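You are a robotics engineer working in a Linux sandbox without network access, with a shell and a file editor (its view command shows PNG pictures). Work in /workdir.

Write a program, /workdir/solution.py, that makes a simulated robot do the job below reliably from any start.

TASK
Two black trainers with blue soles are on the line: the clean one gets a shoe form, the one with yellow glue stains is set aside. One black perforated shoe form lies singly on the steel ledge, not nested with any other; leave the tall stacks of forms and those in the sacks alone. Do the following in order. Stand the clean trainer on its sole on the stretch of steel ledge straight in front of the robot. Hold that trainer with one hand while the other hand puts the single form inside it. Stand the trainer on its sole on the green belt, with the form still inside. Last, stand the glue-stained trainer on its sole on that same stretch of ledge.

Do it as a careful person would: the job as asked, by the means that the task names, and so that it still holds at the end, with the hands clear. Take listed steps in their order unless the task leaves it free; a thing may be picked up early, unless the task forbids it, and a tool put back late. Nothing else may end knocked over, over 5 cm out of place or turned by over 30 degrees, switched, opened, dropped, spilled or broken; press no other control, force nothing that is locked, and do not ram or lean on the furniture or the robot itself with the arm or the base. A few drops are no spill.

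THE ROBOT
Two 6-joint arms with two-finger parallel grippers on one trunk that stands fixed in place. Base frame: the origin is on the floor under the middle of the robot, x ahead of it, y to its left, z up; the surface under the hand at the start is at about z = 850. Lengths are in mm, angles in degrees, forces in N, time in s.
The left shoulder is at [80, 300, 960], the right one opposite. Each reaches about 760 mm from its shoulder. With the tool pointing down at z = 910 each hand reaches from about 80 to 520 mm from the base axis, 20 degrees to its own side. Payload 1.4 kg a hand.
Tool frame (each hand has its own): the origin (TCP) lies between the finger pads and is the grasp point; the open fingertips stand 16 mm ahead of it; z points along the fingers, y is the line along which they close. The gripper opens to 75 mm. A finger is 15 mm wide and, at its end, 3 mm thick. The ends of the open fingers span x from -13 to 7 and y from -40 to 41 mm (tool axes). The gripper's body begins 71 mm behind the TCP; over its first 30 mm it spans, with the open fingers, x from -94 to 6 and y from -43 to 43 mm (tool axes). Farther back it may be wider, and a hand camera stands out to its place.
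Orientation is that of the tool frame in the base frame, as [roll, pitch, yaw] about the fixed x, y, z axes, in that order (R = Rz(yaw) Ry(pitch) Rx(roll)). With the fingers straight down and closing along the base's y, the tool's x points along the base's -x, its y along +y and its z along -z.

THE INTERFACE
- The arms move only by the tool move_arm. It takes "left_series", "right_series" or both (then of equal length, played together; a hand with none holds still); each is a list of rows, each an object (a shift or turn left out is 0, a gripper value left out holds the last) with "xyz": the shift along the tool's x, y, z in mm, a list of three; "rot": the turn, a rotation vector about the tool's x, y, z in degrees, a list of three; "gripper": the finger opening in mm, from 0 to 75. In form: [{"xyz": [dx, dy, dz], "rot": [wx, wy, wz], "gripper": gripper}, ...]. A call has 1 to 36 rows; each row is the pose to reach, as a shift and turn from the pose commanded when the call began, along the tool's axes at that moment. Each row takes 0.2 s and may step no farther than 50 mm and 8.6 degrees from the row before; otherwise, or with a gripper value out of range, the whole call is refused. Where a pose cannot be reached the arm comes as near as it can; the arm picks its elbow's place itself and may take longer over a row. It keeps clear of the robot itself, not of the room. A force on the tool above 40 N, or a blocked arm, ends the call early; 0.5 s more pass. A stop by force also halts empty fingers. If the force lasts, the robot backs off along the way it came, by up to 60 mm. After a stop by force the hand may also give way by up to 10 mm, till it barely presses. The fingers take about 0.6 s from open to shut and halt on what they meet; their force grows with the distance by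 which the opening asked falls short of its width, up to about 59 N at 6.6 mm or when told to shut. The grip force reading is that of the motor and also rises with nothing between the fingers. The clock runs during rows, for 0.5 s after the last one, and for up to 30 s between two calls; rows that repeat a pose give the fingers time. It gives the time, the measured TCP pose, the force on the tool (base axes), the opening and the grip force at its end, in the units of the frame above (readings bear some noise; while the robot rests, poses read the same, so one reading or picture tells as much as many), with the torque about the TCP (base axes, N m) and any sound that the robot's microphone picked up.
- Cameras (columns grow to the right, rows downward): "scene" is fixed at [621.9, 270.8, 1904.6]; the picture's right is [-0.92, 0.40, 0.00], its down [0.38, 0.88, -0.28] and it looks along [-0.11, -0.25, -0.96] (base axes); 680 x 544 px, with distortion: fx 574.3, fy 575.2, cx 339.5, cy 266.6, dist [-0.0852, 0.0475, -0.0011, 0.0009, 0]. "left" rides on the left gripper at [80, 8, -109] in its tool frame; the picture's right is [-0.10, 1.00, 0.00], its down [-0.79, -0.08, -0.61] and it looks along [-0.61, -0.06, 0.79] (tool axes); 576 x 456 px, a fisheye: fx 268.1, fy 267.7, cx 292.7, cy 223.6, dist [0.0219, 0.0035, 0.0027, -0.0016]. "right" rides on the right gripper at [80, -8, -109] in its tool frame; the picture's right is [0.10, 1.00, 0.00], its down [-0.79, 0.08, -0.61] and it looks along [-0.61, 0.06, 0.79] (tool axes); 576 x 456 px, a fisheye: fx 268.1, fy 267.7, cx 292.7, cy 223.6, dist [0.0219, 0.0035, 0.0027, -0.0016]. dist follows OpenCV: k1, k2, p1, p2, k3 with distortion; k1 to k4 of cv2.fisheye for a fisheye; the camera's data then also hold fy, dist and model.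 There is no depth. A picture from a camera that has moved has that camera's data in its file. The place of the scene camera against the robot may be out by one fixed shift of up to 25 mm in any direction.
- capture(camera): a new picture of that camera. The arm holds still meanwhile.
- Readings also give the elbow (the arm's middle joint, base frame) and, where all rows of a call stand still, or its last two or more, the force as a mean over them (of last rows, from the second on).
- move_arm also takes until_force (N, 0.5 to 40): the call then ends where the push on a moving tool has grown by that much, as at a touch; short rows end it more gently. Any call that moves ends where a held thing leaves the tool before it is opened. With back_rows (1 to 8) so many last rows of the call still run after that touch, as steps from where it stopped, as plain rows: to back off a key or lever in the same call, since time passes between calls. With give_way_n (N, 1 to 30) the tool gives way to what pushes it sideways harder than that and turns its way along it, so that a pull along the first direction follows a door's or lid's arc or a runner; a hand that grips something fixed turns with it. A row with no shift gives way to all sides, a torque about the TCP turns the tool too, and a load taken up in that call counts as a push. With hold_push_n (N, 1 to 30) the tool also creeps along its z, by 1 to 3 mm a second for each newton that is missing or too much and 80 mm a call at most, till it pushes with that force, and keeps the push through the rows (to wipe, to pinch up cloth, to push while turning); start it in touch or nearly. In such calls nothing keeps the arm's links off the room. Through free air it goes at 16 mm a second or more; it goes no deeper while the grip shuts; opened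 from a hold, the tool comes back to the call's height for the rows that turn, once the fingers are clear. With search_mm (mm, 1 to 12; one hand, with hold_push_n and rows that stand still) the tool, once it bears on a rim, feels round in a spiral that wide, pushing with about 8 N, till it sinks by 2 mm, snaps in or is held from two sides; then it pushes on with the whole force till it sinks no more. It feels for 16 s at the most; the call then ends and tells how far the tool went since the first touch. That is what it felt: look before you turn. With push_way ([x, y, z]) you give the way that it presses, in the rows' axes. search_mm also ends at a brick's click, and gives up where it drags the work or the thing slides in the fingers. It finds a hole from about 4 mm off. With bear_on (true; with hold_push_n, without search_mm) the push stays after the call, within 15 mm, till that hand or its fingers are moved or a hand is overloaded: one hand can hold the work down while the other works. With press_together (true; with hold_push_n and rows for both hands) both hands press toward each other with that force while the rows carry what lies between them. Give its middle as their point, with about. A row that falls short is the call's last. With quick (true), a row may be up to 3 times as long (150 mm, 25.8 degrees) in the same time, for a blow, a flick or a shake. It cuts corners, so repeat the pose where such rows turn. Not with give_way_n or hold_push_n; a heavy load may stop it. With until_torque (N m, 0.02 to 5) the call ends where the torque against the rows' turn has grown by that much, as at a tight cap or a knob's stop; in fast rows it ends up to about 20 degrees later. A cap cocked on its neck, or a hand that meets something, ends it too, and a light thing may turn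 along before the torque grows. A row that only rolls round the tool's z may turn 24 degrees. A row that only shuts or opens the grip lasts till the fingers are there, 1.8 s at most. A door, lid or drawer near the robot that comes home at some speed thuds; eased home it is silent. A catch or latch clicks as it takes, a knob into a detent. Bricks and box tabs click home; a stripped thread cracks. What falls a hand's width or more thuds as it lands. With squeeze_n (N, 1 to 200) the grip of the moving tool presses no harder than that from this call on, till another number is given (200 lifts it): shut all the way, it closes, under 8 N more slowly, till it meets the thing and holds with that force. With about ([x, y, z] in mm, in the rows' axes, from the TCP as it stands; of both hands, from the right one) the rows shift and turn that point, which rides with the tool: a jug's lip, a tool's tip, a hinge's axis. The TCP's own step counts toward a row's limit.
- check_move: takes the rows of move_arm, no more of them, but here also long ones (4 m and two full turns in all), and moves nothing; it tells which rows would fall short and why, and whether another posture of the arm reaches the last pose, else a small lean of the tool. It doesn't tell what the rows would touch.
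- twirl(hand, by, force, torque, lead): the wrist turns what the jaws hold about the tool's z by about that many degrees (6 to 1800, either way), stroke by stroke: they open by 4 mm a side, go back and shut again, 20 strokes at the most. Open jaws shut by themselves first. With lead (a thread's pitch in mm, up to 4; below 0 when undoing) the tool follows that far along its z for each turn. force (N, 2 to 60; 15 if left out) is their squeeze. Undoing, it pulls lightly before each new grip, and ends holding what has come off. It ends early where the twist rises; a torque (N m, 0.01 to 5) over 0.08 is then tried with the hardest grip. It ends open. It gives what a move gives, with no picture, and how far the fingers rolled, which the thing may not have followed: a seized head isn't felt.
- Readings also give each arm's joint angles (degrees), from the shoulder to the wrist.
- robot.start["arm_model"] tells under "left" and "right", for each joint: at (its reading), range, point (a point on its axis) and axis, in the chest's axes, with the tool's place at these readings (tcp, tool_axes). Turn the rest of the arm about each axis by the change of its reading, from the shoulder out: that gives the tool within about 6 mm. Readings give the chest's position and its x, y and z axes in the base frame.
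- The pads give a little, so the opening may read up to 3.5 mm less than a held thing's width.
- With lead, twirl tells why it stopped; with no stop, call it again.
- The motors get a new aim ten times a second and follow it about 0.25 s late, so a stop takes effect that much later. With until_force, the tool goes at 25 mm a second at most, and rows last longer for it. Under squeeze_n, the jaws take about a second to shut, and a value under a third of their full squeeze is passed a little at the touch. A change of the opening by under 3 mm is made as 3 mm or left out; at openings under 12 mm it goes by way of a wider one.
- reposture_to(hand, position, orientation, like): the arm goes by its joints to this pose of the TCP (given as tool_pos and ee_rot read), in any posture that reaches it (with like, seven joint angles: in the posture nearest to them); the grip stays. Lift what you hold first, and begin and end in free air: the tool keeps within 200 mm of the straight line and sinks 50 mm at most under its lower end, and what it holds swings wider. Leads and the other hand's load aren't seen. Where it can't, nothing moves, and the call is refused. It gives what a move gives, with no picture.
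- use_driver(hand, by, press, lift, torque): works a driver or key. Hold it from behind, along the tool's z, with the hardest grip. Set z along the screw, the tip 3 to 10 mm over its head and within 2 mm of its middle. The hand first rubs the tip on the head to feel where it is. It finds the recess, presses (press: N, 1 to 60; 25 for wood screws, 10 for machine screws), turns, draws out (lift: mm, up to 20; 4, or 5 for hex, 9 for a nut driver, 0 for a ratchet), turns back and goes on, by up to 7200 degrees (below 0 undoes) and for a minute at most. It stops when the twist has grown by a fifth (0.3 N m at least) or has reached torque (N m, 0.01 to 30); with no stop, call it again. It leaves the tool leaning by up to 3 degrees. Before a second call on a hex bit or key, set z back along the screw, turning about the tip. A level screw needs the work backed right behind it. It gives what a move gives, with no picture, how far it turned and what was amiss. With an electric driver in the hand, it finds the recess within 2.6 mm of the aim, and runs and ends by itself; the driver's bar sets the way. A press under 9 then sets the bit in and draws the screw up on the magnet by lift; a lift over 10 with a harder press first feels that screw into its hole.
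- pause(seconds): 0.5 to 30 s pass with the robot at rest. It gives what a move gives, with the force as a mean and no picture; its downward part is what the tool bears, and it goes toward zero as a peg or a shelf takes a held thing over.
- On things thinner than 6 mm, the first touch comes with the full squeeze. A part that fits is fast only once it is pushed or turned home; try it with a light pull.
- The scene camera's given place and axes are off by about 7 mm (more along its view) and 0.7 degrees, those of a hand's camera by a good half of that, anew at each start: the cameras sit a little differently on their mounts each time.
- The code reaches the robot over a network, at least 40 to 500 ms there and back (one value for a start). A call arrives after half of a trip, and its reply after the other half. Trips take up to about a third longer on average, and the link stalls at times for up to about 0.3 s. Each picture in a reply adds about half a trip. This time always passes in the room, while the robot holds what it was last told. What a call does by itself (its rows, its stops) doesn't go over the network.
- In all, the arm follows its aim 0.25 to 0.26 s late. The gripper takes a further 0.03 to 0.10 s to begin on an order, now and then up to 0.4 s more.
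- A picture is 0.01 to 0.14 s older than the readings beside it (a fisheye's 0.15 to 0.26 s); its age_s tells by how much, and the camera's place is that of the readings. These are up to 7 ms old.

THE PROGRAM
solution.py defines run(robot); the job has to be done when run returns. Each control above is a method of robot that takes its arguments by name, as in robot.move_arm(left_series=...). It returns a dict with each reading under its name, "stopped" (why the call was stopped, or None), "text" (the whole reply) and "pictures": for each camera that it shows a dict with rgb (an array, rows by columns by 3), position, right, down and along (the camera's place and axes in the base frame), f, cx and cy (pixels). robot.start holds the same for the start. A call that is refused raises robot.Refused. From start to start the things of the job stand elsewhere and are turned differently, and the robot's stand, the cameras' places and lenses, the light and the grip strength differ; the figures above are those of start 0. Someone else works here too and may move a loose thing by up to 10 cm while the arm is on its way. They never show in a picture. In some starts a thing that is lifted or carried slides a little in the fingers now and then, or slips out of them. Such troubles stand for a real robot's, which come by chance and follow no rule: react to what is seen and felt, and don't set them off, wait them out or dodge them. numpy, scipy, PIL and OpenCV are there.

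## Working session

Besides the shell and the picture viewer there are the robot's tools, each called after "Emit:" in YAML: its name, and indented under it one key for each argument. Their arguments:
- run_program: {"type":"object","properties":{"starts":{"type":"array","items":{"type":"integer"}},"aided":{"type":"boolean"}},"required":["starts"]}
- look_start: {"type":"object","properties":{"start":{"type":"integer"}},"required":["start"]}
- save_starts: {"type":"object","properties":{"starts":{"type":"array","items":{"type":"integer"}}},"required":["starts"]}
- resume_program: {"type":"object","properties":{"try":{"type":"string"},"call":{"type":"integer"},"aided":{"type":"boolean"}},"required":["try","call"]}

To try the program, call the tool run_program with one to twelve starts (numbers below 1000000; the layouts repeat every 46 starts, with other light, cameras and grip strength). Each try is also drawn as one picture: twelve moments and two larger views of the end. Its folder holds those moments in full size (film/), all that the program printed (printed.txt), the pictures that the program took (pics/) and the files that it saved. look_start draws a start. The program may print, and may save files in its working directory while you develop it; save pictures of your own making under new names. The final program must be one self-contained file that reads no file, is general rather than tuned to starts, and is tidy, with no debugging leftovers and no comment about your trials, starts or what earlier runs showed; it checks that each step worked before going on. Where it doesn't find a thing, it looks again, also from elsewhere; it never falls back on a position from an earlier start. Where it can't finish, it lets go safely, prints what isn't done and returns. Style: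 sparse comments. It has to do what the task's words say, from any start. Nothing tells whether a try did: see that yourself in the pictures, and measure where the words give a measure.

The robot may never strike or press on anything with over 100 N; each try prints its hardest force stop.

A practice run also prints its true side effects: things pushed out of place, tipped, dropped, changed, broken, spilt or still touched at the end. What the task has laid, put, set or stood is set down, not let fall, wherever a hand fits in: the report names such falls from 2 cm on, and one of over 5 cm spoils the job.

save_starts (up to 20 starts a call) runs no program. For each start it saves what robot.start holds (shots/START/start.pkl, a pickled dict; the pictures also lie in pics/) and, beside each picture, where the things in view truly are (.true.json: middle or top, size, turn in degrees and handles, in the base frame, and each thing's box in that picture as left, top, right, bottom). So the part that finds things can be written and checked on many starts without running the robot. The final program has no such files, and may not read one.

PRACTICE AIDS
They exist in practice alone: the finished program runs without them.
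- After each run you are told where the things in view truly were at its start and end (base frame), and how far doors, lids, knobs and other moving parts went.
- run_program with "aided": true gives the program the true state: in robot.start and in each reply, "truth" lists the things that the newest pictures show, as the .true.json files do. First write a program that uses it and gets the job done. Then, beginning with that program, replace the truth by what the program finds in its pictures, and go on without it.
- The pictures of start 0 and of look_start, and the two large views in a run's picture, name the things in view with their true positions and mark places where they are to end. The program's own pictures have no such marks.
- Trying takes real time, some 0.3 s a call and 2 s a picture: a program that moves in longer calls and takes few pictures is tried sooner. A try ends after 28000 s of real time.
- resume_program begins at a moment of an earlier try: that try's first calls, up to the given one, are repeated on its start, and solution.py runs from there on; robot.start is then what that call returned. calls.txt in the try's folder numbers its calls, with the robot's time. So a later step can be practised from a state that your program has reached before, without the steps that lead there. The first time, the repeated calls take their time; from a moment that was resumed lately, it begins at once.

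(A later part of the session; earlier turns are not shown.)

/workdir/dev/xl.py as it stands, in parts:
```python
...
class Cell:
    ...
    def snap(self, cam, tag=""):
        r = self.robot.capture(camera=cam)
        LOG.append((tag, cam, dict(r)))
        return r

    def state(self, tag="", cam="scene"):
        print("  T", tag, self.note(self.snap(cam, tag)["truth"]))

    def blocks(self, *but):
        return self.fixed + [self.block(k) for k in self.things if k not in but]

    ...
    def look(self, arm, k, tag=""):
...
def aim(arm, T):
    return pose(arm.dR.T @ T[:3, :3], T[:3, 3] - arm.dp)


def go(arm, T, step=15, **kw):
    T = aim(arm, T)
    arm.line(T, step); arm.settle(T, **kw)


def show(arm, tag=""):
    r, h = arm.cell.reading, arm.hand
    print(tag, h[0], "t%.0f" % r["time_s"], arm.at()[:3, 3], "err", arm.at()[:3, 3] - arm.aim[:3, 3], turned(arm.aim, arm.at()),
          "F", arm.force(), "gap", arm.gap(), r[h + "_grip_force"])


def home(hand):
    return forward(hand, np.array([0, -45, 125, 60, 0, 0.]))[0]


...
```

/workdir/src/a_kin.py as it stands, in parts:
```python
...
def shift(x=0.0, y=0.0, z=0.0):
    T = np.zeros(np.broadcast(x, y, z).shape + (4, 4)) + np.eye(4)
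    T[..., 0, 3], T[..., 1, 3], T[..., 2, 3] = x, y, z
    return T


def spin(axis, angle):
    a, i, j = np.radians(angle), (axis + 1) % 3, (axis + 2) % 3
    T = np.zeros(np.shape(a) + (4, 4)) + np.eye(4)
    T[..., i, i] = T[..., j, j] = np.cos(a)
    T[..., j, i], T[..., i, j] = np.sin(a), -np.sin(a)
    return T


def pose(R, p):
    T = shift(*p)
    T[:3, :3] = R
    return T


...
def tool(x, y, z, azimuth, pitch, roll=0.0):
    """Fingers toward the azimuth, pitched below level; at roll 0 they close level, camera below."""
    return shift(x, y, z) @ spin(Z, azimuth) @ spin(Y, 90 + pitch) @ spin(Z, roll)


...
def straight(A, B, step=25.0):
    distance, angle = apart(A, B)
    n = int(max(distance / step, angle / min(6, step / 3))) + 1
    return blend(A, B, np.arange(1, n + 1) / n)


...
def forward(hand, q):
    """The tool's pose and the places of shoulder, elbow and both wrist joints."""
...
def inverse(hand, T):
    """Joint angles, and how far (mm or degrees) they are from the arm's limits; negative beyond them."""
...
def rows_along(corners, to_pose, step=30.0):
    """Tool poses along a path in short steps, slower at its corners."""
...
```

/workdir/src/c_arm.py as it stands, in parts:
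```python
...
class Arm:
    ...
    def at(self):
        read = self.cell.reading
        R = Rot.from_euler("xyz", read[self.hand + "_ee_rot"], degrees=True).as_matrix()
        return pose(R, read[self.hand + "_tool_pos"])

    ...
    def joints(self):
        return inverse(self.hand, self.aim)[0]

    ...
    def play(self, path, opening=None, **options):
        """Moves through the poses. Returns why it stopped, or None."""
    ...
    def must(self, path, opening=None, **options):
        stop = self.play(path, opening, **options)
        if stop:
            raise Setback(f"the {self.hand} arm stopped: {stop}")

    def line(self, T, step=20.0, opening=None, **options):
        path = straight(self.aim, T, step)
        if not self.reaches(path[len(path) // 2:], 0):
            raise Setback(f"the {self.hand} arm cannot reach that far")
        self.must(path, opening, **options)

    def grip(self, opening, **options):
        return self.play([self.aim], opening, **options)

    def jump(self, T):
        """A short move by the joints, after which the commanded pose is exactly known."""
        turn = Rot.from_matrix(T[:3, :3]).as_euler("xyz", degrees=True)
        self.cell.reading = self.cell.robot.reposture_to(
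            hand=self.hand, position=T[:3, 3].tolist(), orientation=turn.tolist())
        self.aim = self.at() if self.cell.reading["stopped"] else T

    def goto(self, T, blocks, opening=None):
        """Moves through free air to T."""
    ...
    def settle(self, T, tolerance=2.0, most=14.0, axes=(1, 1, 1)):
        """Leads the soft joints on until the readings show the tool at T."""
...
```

```bash
cd /workdir; cat src/b_vis.py
```

```text
# ---------------------------------------------------------------- pictures and outlines

BLACK, BLUE, WHITE, MIXED, HIDDEN = 1, 2, 3, 4, 5


class Camera:
    def __init__(self, pic):
        self.rgb = pic["rgb"]
        self.f = np.array([pic["f"], pic.get("fy", pic["f"])])
        self.c = np.array([pic["cx"], pic["cy"]])
        self.k = np.array(pic.get("dist", np.zeros(5)), float)
        self.fisheye = pic.get("model") == "fisheye"
        axes = np.array([pic["right"], pic["down"], pic["along"]], float).T
        self.T = pose(Rot.from_matrix(axes).as_matrix(), pic["position"])
        self.img = cv2.GaussianBlur(self.rgb.astype(np.float32), (0, 0), 0.7)
        self.cues = cues(self.img)
        self.blind = np.zeros(self.rgb.shape[:2], np.uint8)
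        if self.fisheye:
            y, x = np.indices(self.blind.shape)
            self.blind[np.hypot(x - self.c[0], y - self.c[1]) > 1.12 * self.f[0]] = 1

    def pixels(self, P):
        k = self.k
        if self.fisheye:
            r = np.hypot(P[..., 0], P[..., 1]) + 1e-9
            a = np.minimum(np.arctan2(r, P[..., 2]), 1.7)
            s = a * a
            n = P[..., :2] * (a * (1 + s * (k[0] + s * (k[1] + s * (k[2] + s * k[3])))) / r)[..., None]
        else:
            x, y = P[..., 0] / P[..., 2], P[..., 1] / P[..., 2]
            s = x * x + y * y
            m = 1 + s * (k[0] + s * (k[1] + s * k[4]))
            n = np.stack([x * m + 2 * k[2] * x * y + k[3] * (s + 2 * x * x),
                          y * m + k[2] * (s + 2 * y * y) + 2 * k[3] * x * y], -1)
        return n * self.f + self.c

    def project(self, P):
        return self.pixels(place(inv(self.T), P))

    def ray(self, uv):
        uv = np.asarray(uv, float).reshape(-1, 1, 2)
        K = np.array([[self.f[0], 0, self.c[0]], [0, self.f[1], self.c[1]], [0, 0, 1]])
        n = (cv2.fisheye.undistortPoints if self.fisheye else cv2.undistortPoints)(uv, K, self.k)[:, 0]
        return np.c_[n, np.ones(len(n))] @ self.T[:3, :3].T

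    def on_plane(self, uv, z):
        d = self.ray(uv)
        return self.T[:3, 3] + d * ((z - self.T[2, 3]) / d[:, 2:])


def sample(img, uv):
    uv = uv.astype(np.float32)
    return cv2.remap(img, uv[..., 0], uv[..., 1], cv2.INTER_LINEAR, borderMode=cv2.BORDER_REPLICATE)


def cues(rgb):
    r, g, b = rgb[..., 0], rgb[..., 1], rgb[..., 2]
    return {BLACK: -np.log(np.maximum(np.maximum(r, g), b) + 12),
            BLUE: 2 * (b - 0.6 * r - 0.4 * g) / (b + 0.6 * r + 0.4 * g + 30),
            WHITE: np.log(np.minimum(np.minimum(r, g), b) + 12)}


class Mesh:
    """Quads between closed rings of points, each quad with a colour class."""

    def __init__(self, parts):
        points, quads, labels, self.part = [], [], [], []
        for n, (rings, label) in enumerate(parts):
            rings = np.asarray(rings, float)
            i = np.arange(rings[..., 0].size).reshape(rings.shape[:2]) + sum(map(len, points))
            j = np.roll(i, -1, 1)
            quads.append(np.stack([i[:-1], i[1:], j[1:], j[:-1]], -1).reshape(-1, 4))
            labels.append(np.broadcast_to(label, i[:-1].shape).ravel())
            points.append(rings.reshape(-1, 3))
        self.points, self.quads, self.labels = map(np.concatenate, (points, quads, labels))
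        sides = {}
        for f, quad in enumerate(self.quads):
            for a, b in zip(quad, np.roll(quad, -1)):
                sides.setdefault((min(a, b), max(a, b)), []).append(f)
        self.edges = np.array(list(sides))
        self.sides = np.array([(f[0], f[-1]) for f in sides.values()])

    def draw(self, cam, T):
        """Face numbers (from 1) as the camera sees the mesh at T, in the camera's frame."""
        P = place(T, self.points)
        uv, Q = cam.pixels(P), P[self.quads]
        mid = Q.mean(1)
        front = np.einsum("ij,ij->i", np.cross(Q[:, 2] - Q[:, 0], Q[:, 3] - Q[:, 1]), mid) < 0
        depth = np.linalg.norm(mid, axis=1)
        faces = np.zeros(cam.rgb.shape[:2], np.uint16)
        corners = np.round(uv * 16).astype(np.int32)[self.quads]
        for f in np.argsort(-depth):
            if front[f] and mid[f, 2] > 0:
                cv2.fillConvexPoly(faces, corners[f], int(f) + 1, shift=4)
        return faces, uv, front, depth

    def outline(self, cam, T):
        """Visible edges between colour classes: edge, picture normal, cue, sign and length."""
        faces, uv, front, depth = self.draw(cam, T)
        a, b = self.sides.T
        e = np.flatnonzero((front[a] != front[b]) | (front[a] & ((a == b) | (self.labels[a] != self.labels[b]))))
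        face = np.where(front[a[e]], a[e], b[e])
        p, q = uv[self.edges[e, 0]], uv[self.edges[e, 1]]
        mid, length = (p + q) / 2, np.linalg.norm(p - q, axis=1)
        normal = (p - q)[:, ::-1] * [1, -1] / (length[:, None] + 1e-9)
        normal *= np.sign(np.einsum("ij,ij->i", mid - uv[self.quads[face]].mean(1), normal))[:, None]
        label = np.r_[0, self.labels][faces]
        label[cam.blind > 0] = HIDDEN
        size = np.array(faces.shape[::-1])
        at = lambda img, s: img[tuple(np.clip(np.round(mid + s * normal), 0, size - 1).astype(int).T[::-1])]
        inner, outer = self.labels[face], at(label, 2.2)
        seen = (np.abs(np.r_[0, depth][at(faces, -0.5)] - depth[face]) < 25) & (at(label, -1.5) == inner)
        seen &= (outer != inner) & (outer < MIXED) & (inner < MIXED) & (at(label, 4) != HIDDEN)
        seen &= (mid > 4).all(1) & (mid < size - 5).all(1) & (length > 0.3)
        cue = np.maximum(inner, outer)
        return e[seen], normal[seen], cue[seen], np.where(cue == inner, 1, -1)[seen], length[seen]


def find_edges(cam, mid, normal, cue, sign, reach):
    """Distance along each normal to the nearest strong edge of the right kind, and its strength."""
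    s = np.arange(-reach - 2, reach + 2.1, 0.5)
    line = mid[:, None] + s[:, None] * normal[:, None]
    side = normal[:, None, ::-1] * [1, -1]
    rgb = sum(sample(cam.img, line + t * side) for t in (-1, 0, 1)) / 3
    c = cues(rgb)
    c = np.choose(cue[:, None] - 1, [c[BLACK], c[BLUE], c[WHITE]]) * sign[:, None]
    gate = np.clip((c[:, :-8] - c[:, 8:]) / 0.35, 0, 1)
    slope = np.linalg.norm(rgb[:, 2:-6] - rgb[:, 6:-2], axis=2)
    s = s[4:-4]
    peak = (slope >= np.roll(slope, 1, 1)) & (slope > np.roll(slope, -1, 1))
    peak[:, [0, -1]] = False
    strength = peak * gate * np.minimum(slope / 25, 1)
    k = np.clip(np.argmax(strength * (1 + slope / 200) * np.exp(-(s / reach) ** 2), 1), 1, len(s) - 2)
    i = np.arange(len(k))
    a, b, c = slope[i, k - 1], slope[i, k], slope[i, k + 1]
    return s[k] + 0.25 * np.clip((c - a) / np.maximum(2 * b - a - c, 1e-6), -1, 1), strength[i, k]


def refine(cam, mesh, model, x, sigma, reaches=(8, 6, 4, 3, 2.5, 2.5), centre=None):
    """Fits x so that the mesh at model(x) lies on the picture's edges. Returns x and the share that fits."""
    x, sigma = np.array(x, float), np.asarray(sigma, float)
    centre = np.zeros_like(x) if centre is None else centre
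    share = 0.0
    for reach in reaches:
        e, normal, cue, sign, length = mesh.outline(cam, model(x))
        if len(e) < 12:
            return x, 0.0
        P = mesh.points[mesh.edges[e]].mean(1)
        offset = lambda v: np.einsum("ij,ij->i", cam.pixels(place(model(v), P)), normal)
        found, strength = find_edges(cam, cam.pixels(place(model(x), P)), normal, cue, sign, reach)
        target = offset(x) + found
        weight = np.minimum(length, 12) / 12
        for _ in range(3):
            r = target - offset(x)
            J = np.stack([(offset(x + d) - target + r) / 0.05 for d in np.eye(len(x)) * 0.05], 1)
            w = weight * strength / (1 + (r / (0.3 * reach)) ** 2) / (0.25 * reach)
            x += np.linalg.solve(J.T * w @ J + np.diag(sigma ** -2.0), J.T @ (w * r) - (x - centre) / sigma**2)
        share = np.average((np.abs(target - offset(x)) < 1.6) & (strength > 0.25), weights=length)
    return x, share


def slide(cam, mesh, model, x, sigma, radius, step=2):
    """Slides the mesh's outline over the picture to where it fits best. Returns x and the score there."""
    e, normal, cue, sign, length = mesh.outline(cam, model(x))
    if len(e) < 12:
        return x, 0.0
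    P = mesh.points[mesh.edges[e]].mean(1)
    at = lambda v: cam.pixels(place(model(v), P))
    g = np.arange(-(radius // step), radius // step + 1) * step
    shifts = np.stack(np.meshgrid(g, g), -1).reshape(-1, 2)
    score = np.zeros(len(shifts))
    mid = at(x)
    for kind in np.unique(cue):
        m = cue == kind
        spot, out = mid[m] + shifts[:, None], normal[m] * sign[m, None] * (1 + step)
        drop = sample(cam.cues[kind], spot - out) - sample(cam.cues[kind], spot + out)
        score += np.clip(drop / 0.5, -0.5, 1) @ length[m] / length.sum()
    k = np.argmax(score * (1 - 0.1 * (shifts**2).sum(1) / radius**2))
    target, start = (mid + shifts[k]).ravel(), x
    for _ in range(3):
        now = at(x).ravel()
        J = np.stack([(at(x + d).ravel() - now) / 0.05 for d in np.eye(len(x)) * 0.05], 1)
        w = 2 / len(P)
        x = x + np.linalg.solve(w * J.T @ J + np.diag(sigma ** -2.0), w * J.T @ (target - now) - (x - start) / sigma**2)
    return x, score[k]


def ring(half, n=3):
    """A smooth closed ring from its left half, given from the heel to the toe."""
    half = np.asarray(half, float)
    loop = np.r_[half, half[-2:0:-1] * [1, -1, 1], half[:1]]
    return CubicSpline(np.arange(len(loop)), loop, bc_type="periodic")(np.arange(0, len(loop) - 1 - 1e-6, 1 / n))


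def circle(r, z, n=12):
    a = np.arange(n) * -2 * np.pi / n
    return np.c_[r * np.cos(a), r * np.sin(a), np.full(n, z)]


def trainer_mesh(table):
    rings = np.array([ring(np.transpose(r)) for r in table])
    floor = lambda r: r * [1, 0, 1]
    x = (rings[2, :, 0] + np.roll(rings[2, :, 0], -1)) / 2
    label = np.full((len(rings) + 1, len(x)), BLACK)
    label[:3] = label[-1] = BLUE
    label[3, (x > -103) & (x < 112)] = MIXED
    dial = np.array([circle(r, z) for r, z in ((12.5, -5), (12.5, 5), (0, 5))]) @ spin(Y, 8)[:3, :3].T + [48.8, 0, 81]
    tongue = ring([(-24, 0, 56), (-20, 16, 55), (-8, 28, 56), (10, 29, 63), (27, 19, 70), (32, 0, 74)], 2)
    tab = [[(x - 2, y, z), (x + 2, y, z + 1), (x + 2, -y, z + 1), (x - 2, -y, z)]
           for x, y, z in ((-118, 6, 84), (-127, 6, 106), (-127, 0, 107))]
    return Mesh([([floor(rings[0]), *rings, floor(rings[-1])], label), (dial, WHITE), ([tongue, floor(tongue)], BLACK), (tab, BLACK)])


def form_mesh(table, bulge=(0.8, 0.9)):
    x, w, h = CubicSpline(np.arange(table.shape[1]), table, axis=1)(np.arange(0, table.shape[1] - 0.9, 0.5))[:, :, None]
    a = np.radians(np.linspace(0, 180, 13))
    y = np.sign(np.cos(a)) * np.abs(np.cos(a)) ** bulge[0]
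    y, z = w * np.r_[1, y, -1], 4 + (h - 4) * np.r_[0, np.abs(np.sin(a)) ** bulge[1], 0]
    z[:, [0, -1]] = 0
    rings = np.stack(np.broadcast_arrays(x, y, z), -1)
    label = np.full((len(rings), rings.shape[1]), BLACK)
    label[0] = label[:, -1] = MIXED
    return Mesh([([rings[0] * [1, 0, 1], *rings][::-1], label[::-1])])


def finger_mesh():
    z = np.linspace(16, -50, 19)
    back, front, thick, inner = (np.interp(-z, [-16, -12, 5, 22, 40, 50], row) for row in (
        [-8, -11, -24, -37, -51, -59], [4.9, 7.6, 3.4, 7.3, 6.7, 7.1], [-0.7, 1.5, 7.4, 8.8, 16.8, 20.9],
        [38.2, 37.8, 37.9, 38.4, 38.9, 38.4]))
    rings = np.stack([np.c_[front, inner, z], np.c_[front, inner + thick, z],
                      np.c_[back, inner + 0.6 * thick, z], np.c_[back, inner, z]], 1)
    rings = np.r_[[0 * rings[0] + rings[0].mean(0)], rings]
    label = np.full((19, 4), BLACK)
    label[-1] = MIXED
    return Mesh([(rings, label), (rings[:, ::-1] * [1, -1, 1], label)])


def nudge(v):
    return pose(Rot.from_rotvec(np.radians(v[:3])).as_matrix(), v[3:])


def finger_points(gap):
    one = np.array([(5, 0, 17), (-8, 0, 17), (5, 3, 17), (6, 9, -5), (-24, 0, -5), (7, 23, -40), (8, 26, -62), (8, 0, -62), (-70, 0, -62)])
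    return [(one + [0, gap / 2, 0]) * [1, s, 1] for s in (1, -1)]


def hide(cam, points, margin=3):
    """Marks what lies behind the hull of these points (camera frame) as not to be looked at."""
    mask = np.zeros_like(cam.blind)
    dense = (points[:, None] + points[None]).reshape(-1, 3) / 2
    dense = dense[dense[:, 2] > 5]
    if len(dense):
        cv2.fillConvexPoly(mask, cv2.convexHull(np.round(cam.pixels(dense)).astype(np.int32)), 1)
        cam.blind |= cv2.dilate(mask, np.ones((2 * margin + 1,) * 2, np.uint8))


# Trainer: x, y, z of nine half rings from the sole up, over the collar and down to the insole.
TRAINER = trainer_mesh([
    [[-124, -118, -103, -84, -55, -20, 15, 50, 86, 110, 123, 128], [0, 19, 31, 37, 36, 33, 38, 42, 39, 29, 15, 0], [12, 7, 1, 0, 0, 0, 0, 0, 5, 9, 13, 14]],
    [[-126, -121, -108, -84, -55, -20, 15, 50, 86, 113, 126, 131], [0, 20, 35, 43, 43, 38, 44, 48, 45, 35, 19, 0], [18, 13, 8, 6, 5, 6, 5, 6, 10, 17, 21, 22]],
    [[-119, -115, -103, -84, -55, -20, 15, 50, 84, 108, 122, 127], [0, 18, 30, 37, 37, 35, 39, 43, 38, 27, 14, 0], [40, 40, 40, 38, 33, 29, 25, 23, 24, 29, 33, 36]],
    [[-119, -114, -102, -85, -55, -20, 15, 48, 79, 99, 111, 115], [0, 17, 30, 39, 41, 39, 40, 42, 37, 27, 14, 0], [60, 61, 60, 59, 60, 60, 60, 57, 53, 51, 51, 50]],
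    [[-114, -110, -100, -84, -58, -28, 3, 32, 57, 70, 76, 78], [0, 16, 28, 35, 38, 39, 38, 35, 29, 21, 10, 0], [87, 85, 79, 72, 68, 69, 68, 66, 67, 67, 68, 67]],
    [[-115, -112, -101, -85, -60, -32, -5, 14, 26, 34, 38, 39], [0, 17, 30, 39, 41, 39, 38, 35, 27, 18, 10, 0], [93, 93, 87, 81, 75, 74, 74, 72, 74, 75, 77, 77]],
    [[-110, -108, -99, -84, -59, -32, -5, 11, 22, 28, 31, 32], [0, 16, 28, 35, 37, 38, 37, 31, 23, 16, 8, 0], [98, 98, 93, 87, 79, 80, 78, 72, 74, 75, 76, 76]],
    [[-103, -101, -94, -83, -60, -32, -5, 10, 20, 26, 29, 30], [0, 13, 21, 27, 32, 33, 34, 29, 21, 15, 7, 0], [93, 94, 89, 83, 77, 77, 75, 70, 70, 72, 73, 73]],
    [[-112, -109, -99, -85, -60, -32, -5, 10, 20, 26, 29, 30], [0, 15, 27, 34, 37, 35, 35, 34, 28, 18, 9, 0], [33, 31, 27, 24, 22, 22, 22, 22, 22, 23, 22, 22]],
])
# Form: half width and height along its length.
FORM = form_mesh(np.array([[-62.3, -50.0, -32.0, -12.0, 10.0, 32.0, 48.0, 58.0, 62.5], [21.0, 25.5, 30.8, 33.7, 33.7, 30.5, 24.3, 15.4, 0.0], [37.5, 39.5, 38.3, 34.6, 28.3, 19.2, 9.8, 6.3, 3.3]]), (0.66, 2.1))
OPEN_FINGERS = finger_mesh()
```

```bash
cd /workdir; cat dev/xl.py dev/x6.py dev/mk.sh dev/env.py dev/showlog.py; ls runs
```

```text
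import pickle, signal, time, traceback
np.set_printoptions(precision=1, suppress=True, linewidth=160)
LOG = []


def standing(cam, S):
    def model(x):
        T = pose(Rot.from_rotvec(np.radians(x[3:6])).as_matrix() @ cam.tool[:3, :3], cam.tool[:3, 3] + x[6:])
        return inv(T @ cam.mount) @ shift(x[0], x[1]) @ S @ spin(Z, x[2])
    return model


class Cell:
    def __init__(self, robot):
        self.robot, self.reading = robot, robot.start
        self.arms = {h: Arm(self, h) for h in SIDE}
        self.things = {}; self.said = {}
        for h, a in self.arms.items():
            if h in robot.start["pictures"]:
                a.calibrate(robot.start["pictures"][h])
            if a.mount_share < .75 and a.gap() > 74:
                a.calibrate(robot.capture(camera=h)["pictures"][h])
            print(h, a.mount_share, (inv(a.given_mount) @ a.mount)[:3, 3])
        self.note(robot.start.get("truth") or robot.capture(camera="scene")["truth"])
        x0, yl = self.ledge
        self.fixed = [block(stand(x0 + 6, yl + 346, 12), -35, 30, 36, 1190), block(stand(x0 - 3, yl - 395, -10), -35, 30, 36, 1110),
                      block(stand(x0 + 57, yl - 507, 10), -35, 30, 38, 1040), block(stand(25, 0, 90), -380, 380, 110, 900)]

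    def note(self, truth):
        out = []
        for x in truth:
            n = x["name"]
            if n == "steel ledge":
                self.ledge = x["top"][:2]
        for x in truth:
            n = x["name"]
            if "tongue" in n:
                out.append(f"tongue {x['now']}")
            elif n in ("trainer", "glue-stained trainer") or n == "shoe form" and -330 < x["centre"][1] - self.ledge[1] < 280:
                k = {"t": "clean", "g": "glue", "s": "form"}[n[0]]
                self.things[k] = stand(*x["centre"][:2], x["yaw"] + 90, x["foot_top_z"][0])
                line = f"{k} {x['centre']} h{wrap(x['yaw'] + 90)} t{x['tilt']} z{x['foot_top_z']}"
                if self.said.get(k) != line:
                    out.append(line)
                self.said[k] = line
        return " | ".join(out).replace(".0", "")

    def snap(self, cam, tag=""):
        r = self.robot.capture(camera=cam)
        LOG.append((tag, cam, dict(r)))
        return r

    def state(self, tag="", cam="scene"):
        print("  T", tag, self.note(self.snap(cam, tag)["truth"]))

    def blocks(self, *but):
        return self.fixed + [self.block(k) for k in self.things if k not in but]

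    def block(self, k):
        S = self.things[k]
        return block(S, -35, 30, 36, S[2, 3] + 40) if k == "form" else block(S, -85, 85, 46, S[2, 3] + 100)

    def look(self, arm, k, tag=""):
        S, mesh = self.things[k], FORM if k == "form" else TRAINER
        arm.play([arm.aim])
        r = self.snap(arm.hand, tag)
        cam = arm.camera(r["pictures"][arm.hand])
        m = standing(cam, S); sg = np.array([.01, .01, .01, 3, 3, 3, 6, 6, 6.])
        x, _ = slide(cam, mesh, m, np.zeros(9), sg, 36)
        x, share = refine(cam, mesh, m, x, sg)
        LOG[-1][2]["fit"] = (k, m(x), arm.gap())
        arm.dR, arm.dp = Rot.from_rotvec(np.radians(x[3:6])).as_matrix(), x[6:]
        G = inv(cam.mount @ m(x))
        print("  look", tag, "%.2f" % share, "drot", x[3:6], "dp", x[6:], "tcp in thing", G[:3, 3], "z", G[:3, 2] * 10)


def aim(arm, T):
    return pose(arm.dR.T @ T[:3, :3], T[:3, 3] - arm.dp)


def go(arm, T, step=15, **kw):
    T = aim(arm, T)
    arm.line(T, step); arm.settle(T, **kw)


def show(arm, tag=""):
    r, h = arm.cell.reading, arm.hand
    print(tag, h[0], "t%.0f" % r["time_s"], arm.at()[:3, 3], "err", arm.at()[:3, 3] - arm.aim[:3, 3], turned(arm.aim, arm.at()),
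          "F", arm.force(), "gap", arm.gap(), r[h + "_grip_force"])


def home(hand):
    return forward(hand, np.array([0, -45, 125, 60, 0, 0.]))[0]


def carry(c, arm, k, G, goal, z=50):
    S = arm.aim @ inv(G)
    a, b = (np.array([T[0, 3], T[1, 3], heading(T), TABLE + z]) for T in (S, goal))
    to_pose = lambda s: stand(*np.moveaxis(s, -1, 0)) @ G
    for turn in (wrap(b[2] - a[2]), wrap(b[2] - a[2]) - 360 * np.sign(wrap(b[2] - a[2]))):
        b[2] = a[2] + turn
        if arm.reaches(to_pose(np.linspace(a, b, 30))):
            break
    else:
        raise Setback("carry")
    arm.line(to_pose(a)); show(arm, "lifted"); c.state("lifted")
    arm.must(rows_along([a, b], to_pose, 22)); show(arm, "carried"); c.state("carried")
    arm.line(shift(z=-3) @ goal @ G, 10); show(arm, "down")


def run(robot):
    def late(*a):
        raise TimeoutError("watchdog")
    signal.signal(signal.SIGALRM, late); signal.alarm(1500)
    t = time.time()
    try:
        experiment(Cell(robot))
    except BaseException:
        print(traceback.format_exc())
    print("real s", round(time.time() - t))
    pickle.dump(LOG, open("log.pkl", "wb"))


def experiment(c):
    L, R = c.arms["left"], c.arms["right"]
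    for a in (L, R):
        q = a.joints(); a.jump(forward(a.hand, q + [0, -12, 8, 0, 0, 0])[0])
        a.goto(home(a.hand), c.blocks())
    c.state()
    if c.things["glue"][0, 3] > 780:
        for gx, gz, pitch, sq in ((102, 37, 32, 12), (102, 37, 32, 30), (100, 44, 32, 20)):
            S = c.things["glue"]; G = tool(gx, 0, gz, 180, pitch)
            print("TRY", gx, gz, inverse("right", S @ G)[1])
            if inverse("right", S @ G)[1] < 3:
                break
            R.goto(S @ shift(65, 0, 25) @ G, c.blocks(), 75); c.look(R, "glue", "toe pre")
            go(R, S @ shift(25) @ G, most=20); c.look(R, "glue", "toe near")
            R.line(shift(*(aim(R, S @ G)[:3, 3] - R.at()[:3, 3])) @ R.aim, 10); R.settle(aim(R, S @ G), most=20); show(R, "toe at"); c.state(); c.look(R, "glue", "toe at")
            R.grip(0, squeeze_n=sq); R.grip(0); show(R, "shut"); c.state()
            d = -50 * R.aim[:3, 2] * [1, 1, 0]
            print(R.play(straight(R.aim, shift(*d) @ R.aim, 10))); show(R, "pulled"); c.state("pulled")
            R.grip(75, squeeze_n=200); R.line(shift(z=30) @ R.aim @ shift(z=-50)); c.state()
        return
    H = tool(-28, 0, 0, 0, 62) @ shift(z=-16)

    def pick():
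        F = c.things["form"]
        L.goto(shift(z=55) @ F @ H, c.blocks(), 75); c.look(L, "form", "f over")
        go(L, shift(z=10) @ F @ H); c.look(L, "form", "f near")
        go(L, shift(z=3) @ F @ H, axes=(1, 1, 0)); L.line(shift(z=-9) @ L.aim); show(L, "down"); c.look(L, "form", "f down")
        L.grip(0, squeeze_n=18); L.grip(0); show(L, "shut"); c.state()

    pick()
    carry(c, L, "form", H, stand(365, 215, -10), 30); L.grip(75); L.line(shift(z=70) @ L.aim); L.goto(home("left"), c.fixed); c.state()
    S = c.things["glue"]; G = tool(-55, -37, 62, 0, 45)
    R.goto(shift(z=60) @ S @ G, c.blocks(), 36); c.look(R, "glue", "side pre")
    go(R, S @ G, 10); show(R, "side at"); R.grip(0); show(R, "shut")
    R.line(shift(z=50) @ R.aim); R.line(stand(480, -80, 30, 900) @ G)
    carry(c, R, "glue", G, stand(440, 90, 60), 50)
    R.line(R.at()); R.grip(30); R.line(shift(z=60) @ R.aim); c.state("clear")
    S = c.things["glue"]; G = tool(-134, 0, 100, 0, 10)
    R.goto(S @ G @ shift(z=-70), c.blocks(), 44); c.look(R, "glue", "tab pre")
    go(R, S @ G @ shift(z=-30), 10); c.look(R, "glue", "tab near")
    go(R, S @ G, 10); show(R, "tab at"); c.state(); c.look(R, "glue", "tab at")
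    R.grip(0); show(R, "shut"); c.state(); c.snap("right", "shut")
    pick()
    L.line(shift(z=40) @ L.aim); show(L, "lift"); c.state("lift", "left")
    L.line(shift(z=80) @ L.aim); c.state("lift")
#!/bin/sh
cd /workdir; cat src/a_kin.py src/b_vis.py src/c_arm.py dev/xl.py dev/$1.py > solution.py; python -c "import solution"
import sys,pickle,json,glob,os
sys.path.insert(0,'/workdir/dev')
exec(''.join(open(f).read() for f in sorted(glob.glob('/workdir/src/*.py'))))
from mont import mont
from cam import start,truth
np.set_printoptions(precision=1,suppress=True,linewidth=170)
def overlay(cam,items,s=2,crop=None,g=0.6):
    im=cv2.resize((255*(cam.rgb[...,::-1]/255.)**g).astype(np.uint8),None,fx=s,fy=s,interpolation=cv2.INTER_CUBIC)
    pts=[]
    for mesh,T in items:
        e,n,cue,sg,l=mesh.outline(cam,T);uv=(cam.pixels(place(T,mesh.points))+0.5)*s-0.5;pts.append(uv)
        for (a,b),c in zip(mesh.edges[e],cue): cv2.line(im,tuple(np.int32(uv[a]*16)),tuple(np.int32(uv[b]*16)),{1:(0,0,255),2:(0,255,255),3:(255,0,255)}[c],1,cv2.LINE_AA,4)
    if crop:
        uv=np.concatenate(pts);c=(np.clip(uv.min(0),0,2000)+np.minimum(uv.max(0),im.shape[1::-1]))/2;im=cv2.getRectSubPix(im,crop,tuple(map(float,c)))
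    return im
def rp(r,h): return pose(Rot.from_euler("xyz", r[h + "_ee_rot"], degrees=True).as_matrix(), r[h + "_tool_pos"])
STARTS=[s for s in range(60) if os.path.exists(f'/workdir/shots/{s}/start.pkl')]
import sys,pickle,cv2,numpy as np
sys.path.insert(0,'dev')
from mont import mont
L=pickle.load(open(sys.argv[1]+'/log.pkl','rb'))
idx=eval(sys.argv[2]) if len(sys.argv)>2 else range(len(L))
cols=int(sys.argv[3]) if len(sys.argv)>3 else 3
sc=float(sys.argv[4]) if len(sys.argv)>4 else 1
ims=[];lab=[]
for i in idx:
    tag,cam,r=L[i];im=r['pictures'][cam]['rgb'][...,::-1]
    ims.append((255*(im/255.)**0.7).astype(np.uint8));lab.append(f'{i} {cam} {tag}')
mont(ims,'view/a.png',cols,sc,lab)
004_start38
005_start19
006_start19
007_start19
008_start19
009_start19
010_start19
011_start19
012_start19
013_start19
013_start9
014_start19
014_start9
```

View /workdir/start0/pics/000_scene.png

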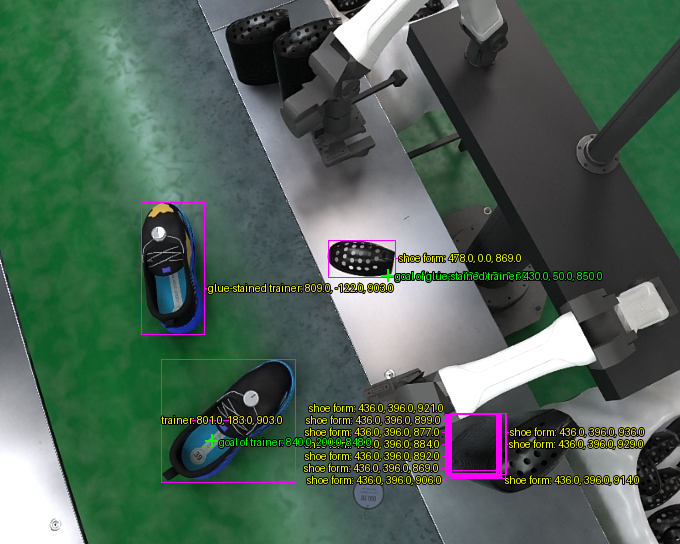

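```bash
cd /workdir; cat dev/summ.py; python dev/summ.py | head -50
```

```text
import json,pickle,glob,sys
import numpy as np
for s in sorted(int(x.split('/')[1]) for x in glob.glob('shots/*')):
    t=json.load(open(f'shots/{s}/pics/000_scene.true.json'))['things']
    d=pickle.load(open(f'shots/{s}/start.pkl','rb'))
    o=[]
    for x in t:
        if x['name'] in('trainer','glue-stained trainer'): o.append(f"{x['name'][:4]} {x['centre']} y{x['yaw']} t{x['tilt']}")
    fs=[x for x in t if x['name']=='shoe form']
    f=fs[0]
    o.append(f"form {f['centre']} y{f['yaw']} t{f['tilt']} n{len(fs)}")
    for x in t:
        if 'top' in x: o.append(f"{x['name'][:5]} {x['top']} {x['yaw']}")
    print(s,' | '.join(o).replace('.0',''))
    print('    ',sorted({(x['centre'][0],x['centre'][1]) for x in fs[1:]}), d['left_tool_pos'],d['right_tool_pos'],d['chest position'],d['pictures']['scene']['position'],d['pictures']['scene']['f'])
0 trai [801, 183, 903] y110 t0 | glue [809, -122, 903] y170 t0 | form [478, 0, 869] y-123 t0 n12 | steel [430, 50, 850] -90 | green [840, 200, 848] -90
     [(427.0, -345.0), (436.0, 396.0)] [498.5, 300.7, 889.0] [387.3, -222.6, 884.1] [-0.2, 0.2, 960.1] [ 621.9  270.8 1904.6] 574.3
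1 trai [771, -31, 903] y-93 t0 | glue [693, -241, 903] y-56 t0 | form [414, -43, 869] y-63 t0 n12 | steel [430, -50, 850] -90 | green [840, 100, 848] -90
     [(436.0, 296.0)] [380.1, 410.0, 886.5] [397.6, -301.1, 884.4] [-0.2, -0.1, 960.1] [ 730.4  311.5 1908.4] 668.2
2 trai [813, 119, 903] y150 t0 | glue [713, -185, 903] y42 t0 | form [370, -28, 869] y-45 t0 n13 | steel [430, -50, 850] -90
     [(436.0, 296.0)] [378.8, 408.0, 885.9] [393.6, -301.9, 884.4] [-0.0, 0.0, 960.0] [ 221.3  147.5 1878.8] 524.4
3 trai [758, 25, 903] y36 t0 | glue [786, -258, 903] y57 t0 | form [445, -25, 869] y-19 t0 n12 | steel [430, -50, 850] -90 | green [840, 100, 848] -90
     [(436.0, 296.0)] [378.5, 411.7, 886.7] [396.8, -301.2, 884.4] [-0.1, 0.1, 960.0] [ 560.9  304.7 1993.2] 653.0
4 trai [782, 165, 903] y-16 t0 | glue [724, -147, 903] y-154 t0 | form [398, 48, 869] y120 t0 n13 | steel [430, 50, 850] -90
     [(427.0, -345.0), (436.0, 396.0)] [496.9, 299.5, 887.3] [389.2, -221.3, 884.5] [0.1, -0.0, 959.9] [ 608.6  -43.2 1928.1] 430.0
5 trai [734, 83, 903] y115 t0 | glue [690, -179, 903] y151 t0 | form [461, -55, 869] y88 t0 n12 | steel [430, -50, 850] -90 | green [840, 100, 848] -90
     [(436.0, 296.0)] [378.7, 409.9, 885.0] [396.3, -302.9, 884.2] [-0.0, 0.1, 960.1] [ 566.3  -39.8 1938.3] 502.8
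6 trai [712, 63, 903] y36 t0 | glue [655, -269, 903] y-157 t0 | form [399, -84, 869] y140 t0 n12 | steel [430, -50, 850] -90 | green [840, 100, 848] -90
     [(436.0, 296.0)] [378.6, 410.5, 886.1] [398.2, -302.8, 884.3] [-0.1, -0.0, 960.0] [ 863.5   73.4 1899. ] 614.5
7 trai [731, 77, 903] y-125 t0 | glue [773, -252, 903] y12 t0 | form [455, -68, 869] y-61 t0 n13 | steel [430, -100, 850] -90
     [(436.0, 246.0)] [377.6, 407.9, 886.5] [397.5, -300.8, 884.3] [0.2, -0.1, 960.2] [ 601.  -213.3 1981.4] 465.4
8 trai [728, 108, 903] y-63 t0 | glue [710, -228, 903] y4 t0 | form [398, 7, 869] y35 t0 n12 | steel [430, -50, 850] -90 | green [840, 100, 848] -90
     [(436.0, 296.0)] [378.7, 411.3, 887.3] [397.5, -302.0, 884.5] [-0.0, 0.1, 959.9] [ 308.9   30.5 1930. ] 525.5
9 trai [786, -41, 903] y70 t0 | glue [805, -302, 903] y69 t0 | form [483, 83, 869] y10 t0 n12 | steel [430, -50, 850] -90 | green [840, 100, 848] -90
     [(436.0, 296.0)] [380.5, 409.4, 887.4] [398.1, -300.7, 884.5] [0.1, -0.0, 959.9] [ 319.2  108.3 2014.5] 523.6
10 trai [713, 12, 903] y149 t0 | glue [754, -234, 903] y-103 t0 | form [423, -21, 869] y-95 t0 n12 | steel [430, -50, 850] -90 | green [840, 100, 848] -90
     [(436.0, 296.0)] [379.1, 408.9, 886.1] [397.2, -302.3, 884.5] [0.0, 0.0, 959.9] [ 321.6  156.9 1959.4] 570.3
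11 trai [814, 146, 903] y48 t0 | glue [769, -146, 903] y-37 t0 | form [447, 59, 869] y-165 t0 n12 | steel [430, -50, 850] -90 | green [840, 100, 848] -90
     [(436.0, 296.0)] [378.3, 408.2, 887.1] [397.9, -298.2, 884.5] [0.2, -0.1, 960.1] [ 583.2   98.7 1946. ] 546.0
12 trai [725, 110, 903] y-166 t0 | glue [693, -185, 903] y128 t0 | form [499, 126, 869] y39 t0 n12 | steel [430, 50, 850] -90 | green [840, 200, 848] -90
     [(436.0, 396.0)] [498.0, 297.1, 889.9] [390.7, -220.4, 888.8] [-0.1, -0.0, 960.0] [ 631.2  336.2 1886.3] 643.6
13 trai [692, 135, 903] y34 t0 | glue [720, -205, 903] y67 t0 | form [450, 11, 869] y-22 t0 n12 | steel [430, 50, 850] -90 | green [840, 200, 848] -90
     [(436.0, 396.0)] [497.5, 299.9, 887.7] [384.9, -222.9, 884.4] [0.1, 0.0, 960.0] [ 364.4 -133.1 1938.8] 532.1
14 trai [831, 294, 903] y136 t0 | glue [737, -47, 903] y-31 t0 | form [484, 163, 869] y140 t0 n12 | steel [430, 250, 850] -90 | green [840, 400, 848] -90
     [(487.0, -257.0)] [398.5, 302.6, 885.6] [306.4, -302.0, 884.5] [0.0, -0.0, 960.0] [ 828.1 -138.7 1961.3] 514.2
15 trai [824, 233, 903] y-178 t0 | glue [806, -101, 903] y113 t0 | form [476, 169, 869] y121 t0 n12 | steel [430, 150, 850] -90 | green [840, 300, 848] -90
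     [(427.0, -245.0), (487.0, -357.0)] [397.1, 300.1, 886.0] [291.9, -377.2, 884.7] [-0.2, -0.3, 960.0] [ 801.1  315.4 1944. ] 552.5
16 trai [812, 196, 903] y84 t0 | glue [797, -95, 903] y143 t0 | form [375, 84, 869] y85 t0 n12 | steel [430, 50, 850] -90 | green [840, 200, 848] -90
     [(436.0, 396.0)] [497.3, 299.1, 884.1] [383.3, -222.7, 882.6] [-0.1, -0.2, 960.1] [ 336.1  -92.7 1904.7] 414.7
17 trai [744, 167, 903] y-61 t0 | glue [755, -152, 903] y12 t0 | form [505, -12, 869] y1 t0 n13 | steel [430, 50, 850] -90
     [(427.0, -345.0), (436.0, 396.0)] [497.5, 300.0, 885.5] [388.7, -222.3, 885.7] [0.1, 0.1, 959.9] [ 231.1  -79.  1873.5] 464.9
18 trai [806, 96, 903] y50 t0 | glue [741, -168, 903] y131 t0 | form [390, 3, 869] y-31 t0 n12 | steel [430, 50, 850] -90 | green [840, 200, 848] -90
     [(427.0, -345.0), (436.0, 396.0)] [498.8, 296.3, 889.6] [387.0, -221.4, 884.8] [-0.0, -0.0, 960.1] [ 657.7  -56.8 1937.2] 439.8
19 trai [694, 129, 903] y154 t0 | glue [704, -124, 903] y-84 t0 | form [472, 100, 869] y-116 t0 n12 | steel [430, 0, 850] -90 | green [840, 150, 848] -90
     [(427.0, -395.0), (436.0, 346.0)] [388.4, 220.7, 886.3] [498.0, -298.1, 873.5] [-0.1, 0.1, 960.1] [ 559.9  -52.6 1904.3] 474.9
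20 trai [688, 127, 903] y-72 t0 | glue [742, -117, 903] y-75 t0 | form [464, -101, 869] y0 t0 n12 | steel [430, -50, 850] -90 | green [840, 100, 848] -90
     [(436.0, 296.0)] [378.0, 411.3, 885.9] [394.3, -297.4, 884.3] [-0.2, 0.1, 959.9] [ 589.  -176.9 1903.9] 484.8
22 trai [831, 251, 903] y70 t0 | glue [780, -100, 903] y163 t0 | form [432, 12, 869] y-40 t0 n12 | steel [430, 50, 850] -90 | green [840, 200, 848] -90
     [(427.0, -345.0), (436.0, 396.0)] [498.9, 297.1, 886.3] [386.6, -221.5, 884.4] [0.0, 0.0, 959.9] [ 759.9 -167.3 1892.5] 482.4
23 trai [663, 142, 904] y-74 t1 | glue [649, -132, 903] y150 t0 | form [472, -63, 869] y26 t0 n12 | steel [430, 0, 850] -90 | green [840, 150, 848] -90
     [(427.0, -395.0), (436.0, 346.0)] [386.5, 222.7, 885.1] [497.8, -297.1, 876.4] [0.1, 0.0, 960.2] [ 427.8 -165.8 1879.3] 605.6
24 trai [728, -30, 903] y58 t0 | glue [810, -277, 903] y116 t0 | form [417, -29, 869] y123 t0 n12 | steel [430, -50, 850] -90 | green [840, 100, 848] -90
     [(436.0, 296.0)] [380.1, 409.0, 886.6] [397.4, -300.5, 884.8] [-0.1, -0.2, 960.0] [ 310.6  -73.8 2008.8] 568.0
25 trai [751, 34, 903] y-150 t0 | glue [827, -209, 903] y-93 t0 | form [397, -48, 869] y-29 t0 n12 | steel [480, -100, 850] -90 | green [890, 50, 848] -90
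     [(486.0, 246.0)] [378.5, 408.2, 885.1] [396.9, -301.3, 884.6] [0.1, 0.1, 960.1] [ 431.7 -121.3 1951.6] 528.3
```

```bash
cd /workdir
cat >> dev/xl.py <<'E'


def homes(c):
    for a in c.arms.values():
        q = a.joints(); a.jump(forward(a.hand, q + [0, -12, 8, 0, 0, 0])[0])
        a.goto(home(a.hand), c.blocks())
    c.state()


def nose(x, z, a):
    return shift(x, 0, z) @ spin(Y, a) @ shift(-62.5)
E
cat > dev/x7.py <<'E'


def experiment(c):
    L, R = c.arms["left"], c.arms["right"]
    homes(c)
    outside = c.things["glue"][0, 3] < 670
    if outside:
        H = tool(-12, 0, 0, 180, 95) @ shift(z=-16)
        R.goto(shift(z=55) @ c.things["form"] @ H, c.blocks(), 75); c.state()
        F = c.things["form"]; R.line(shift(z=55) @ F @ H); c.look(R, "form", "f over")
        go(R, shift(z=14) @ F @ H); c.look(R, "form", "f near")
        go(R, shift(z=3) @ F @ H, axes=(1, 1, 0)); R.line(shift(z=-7) @ R.aim); show(R, "down"); c.look(R, "form", "f down")
        R.grip(0, squeeze_n=15); R.grip(0); show(R, "shut"); c.state()
        steps = [(-35, 70, 55), (-32, 42, 55), (-20, 30, 52), (0, 27, 50), (20, 27, 48)]
    else:
        H = tool(-61, 1, 36, 0, 14, -90)
        print(inverse("right", c.things["form"] @ H))
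        R.goto(c.things["form"] @ H @ shift(z=-70), c.blocks(), 28); c.state()
        F = c.things["form"]; R.line(F @ H @ shift(z=-70)); c.look(R, "form", "f over")
        go(R, F @ shift(-35) @ H); c.look(R, "form", "f near")
        go(R, F @ shift(-25) @ H); go(R, F @ H, 8); show(R, "at"); c.state(); c.look(R, "form", "f at")
        R.grip(0, squeeze_n=30); R.grip(0); show(R, "shut"); c.state()
        H = tool(-61, 1, 37, 0, 0, -90)
        steps = [(-35, 70, 55), (-32, 42, 55), (-20, 30, 50), (0, 27, 44), (20, 27, 40), (42, 27, 35)]
    R.line(shift(z=50) @ R.aim); show(R, "lift"); c.state("lift", "right")
    R.line(shift(z=100) @ R.aim); c.state("lift")
    S = c.things["glue"]
    T = S @ nose(-35, 125, 55) @ H
    print(inverse("right", T))
    q0, q1 = R.joints(), inverse("right", T)[0]
    R.must(rows_along([q0, q1], lambda q: forward("right", q)[0], 22)); R.settle(T); show(R, "over"); c.state("over")
    c.look(R, "glue", "over")
    for s in steps:
        T = aim(R, S @ nose(*s) @ H)
        print(s, R.play(straight(R.aim, shift(*(T[:3, 3] - R.at()[:3, 3]).clip(-60, 60)) @ pose(T[:3, :3], R.aim[:3, 3]), 8)))
        show(R, "step"); c.state(str(s)); c.snap("right", str(s))
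    R.grip(75 if outside else 25, squeeze_n=200); c.state("open")
    R.line(R.aim @ shift(z=-60)); c.state("back"); c.snap("right", "back")
E
sh dev/mk.sh x7
```

```text
(no output)
```

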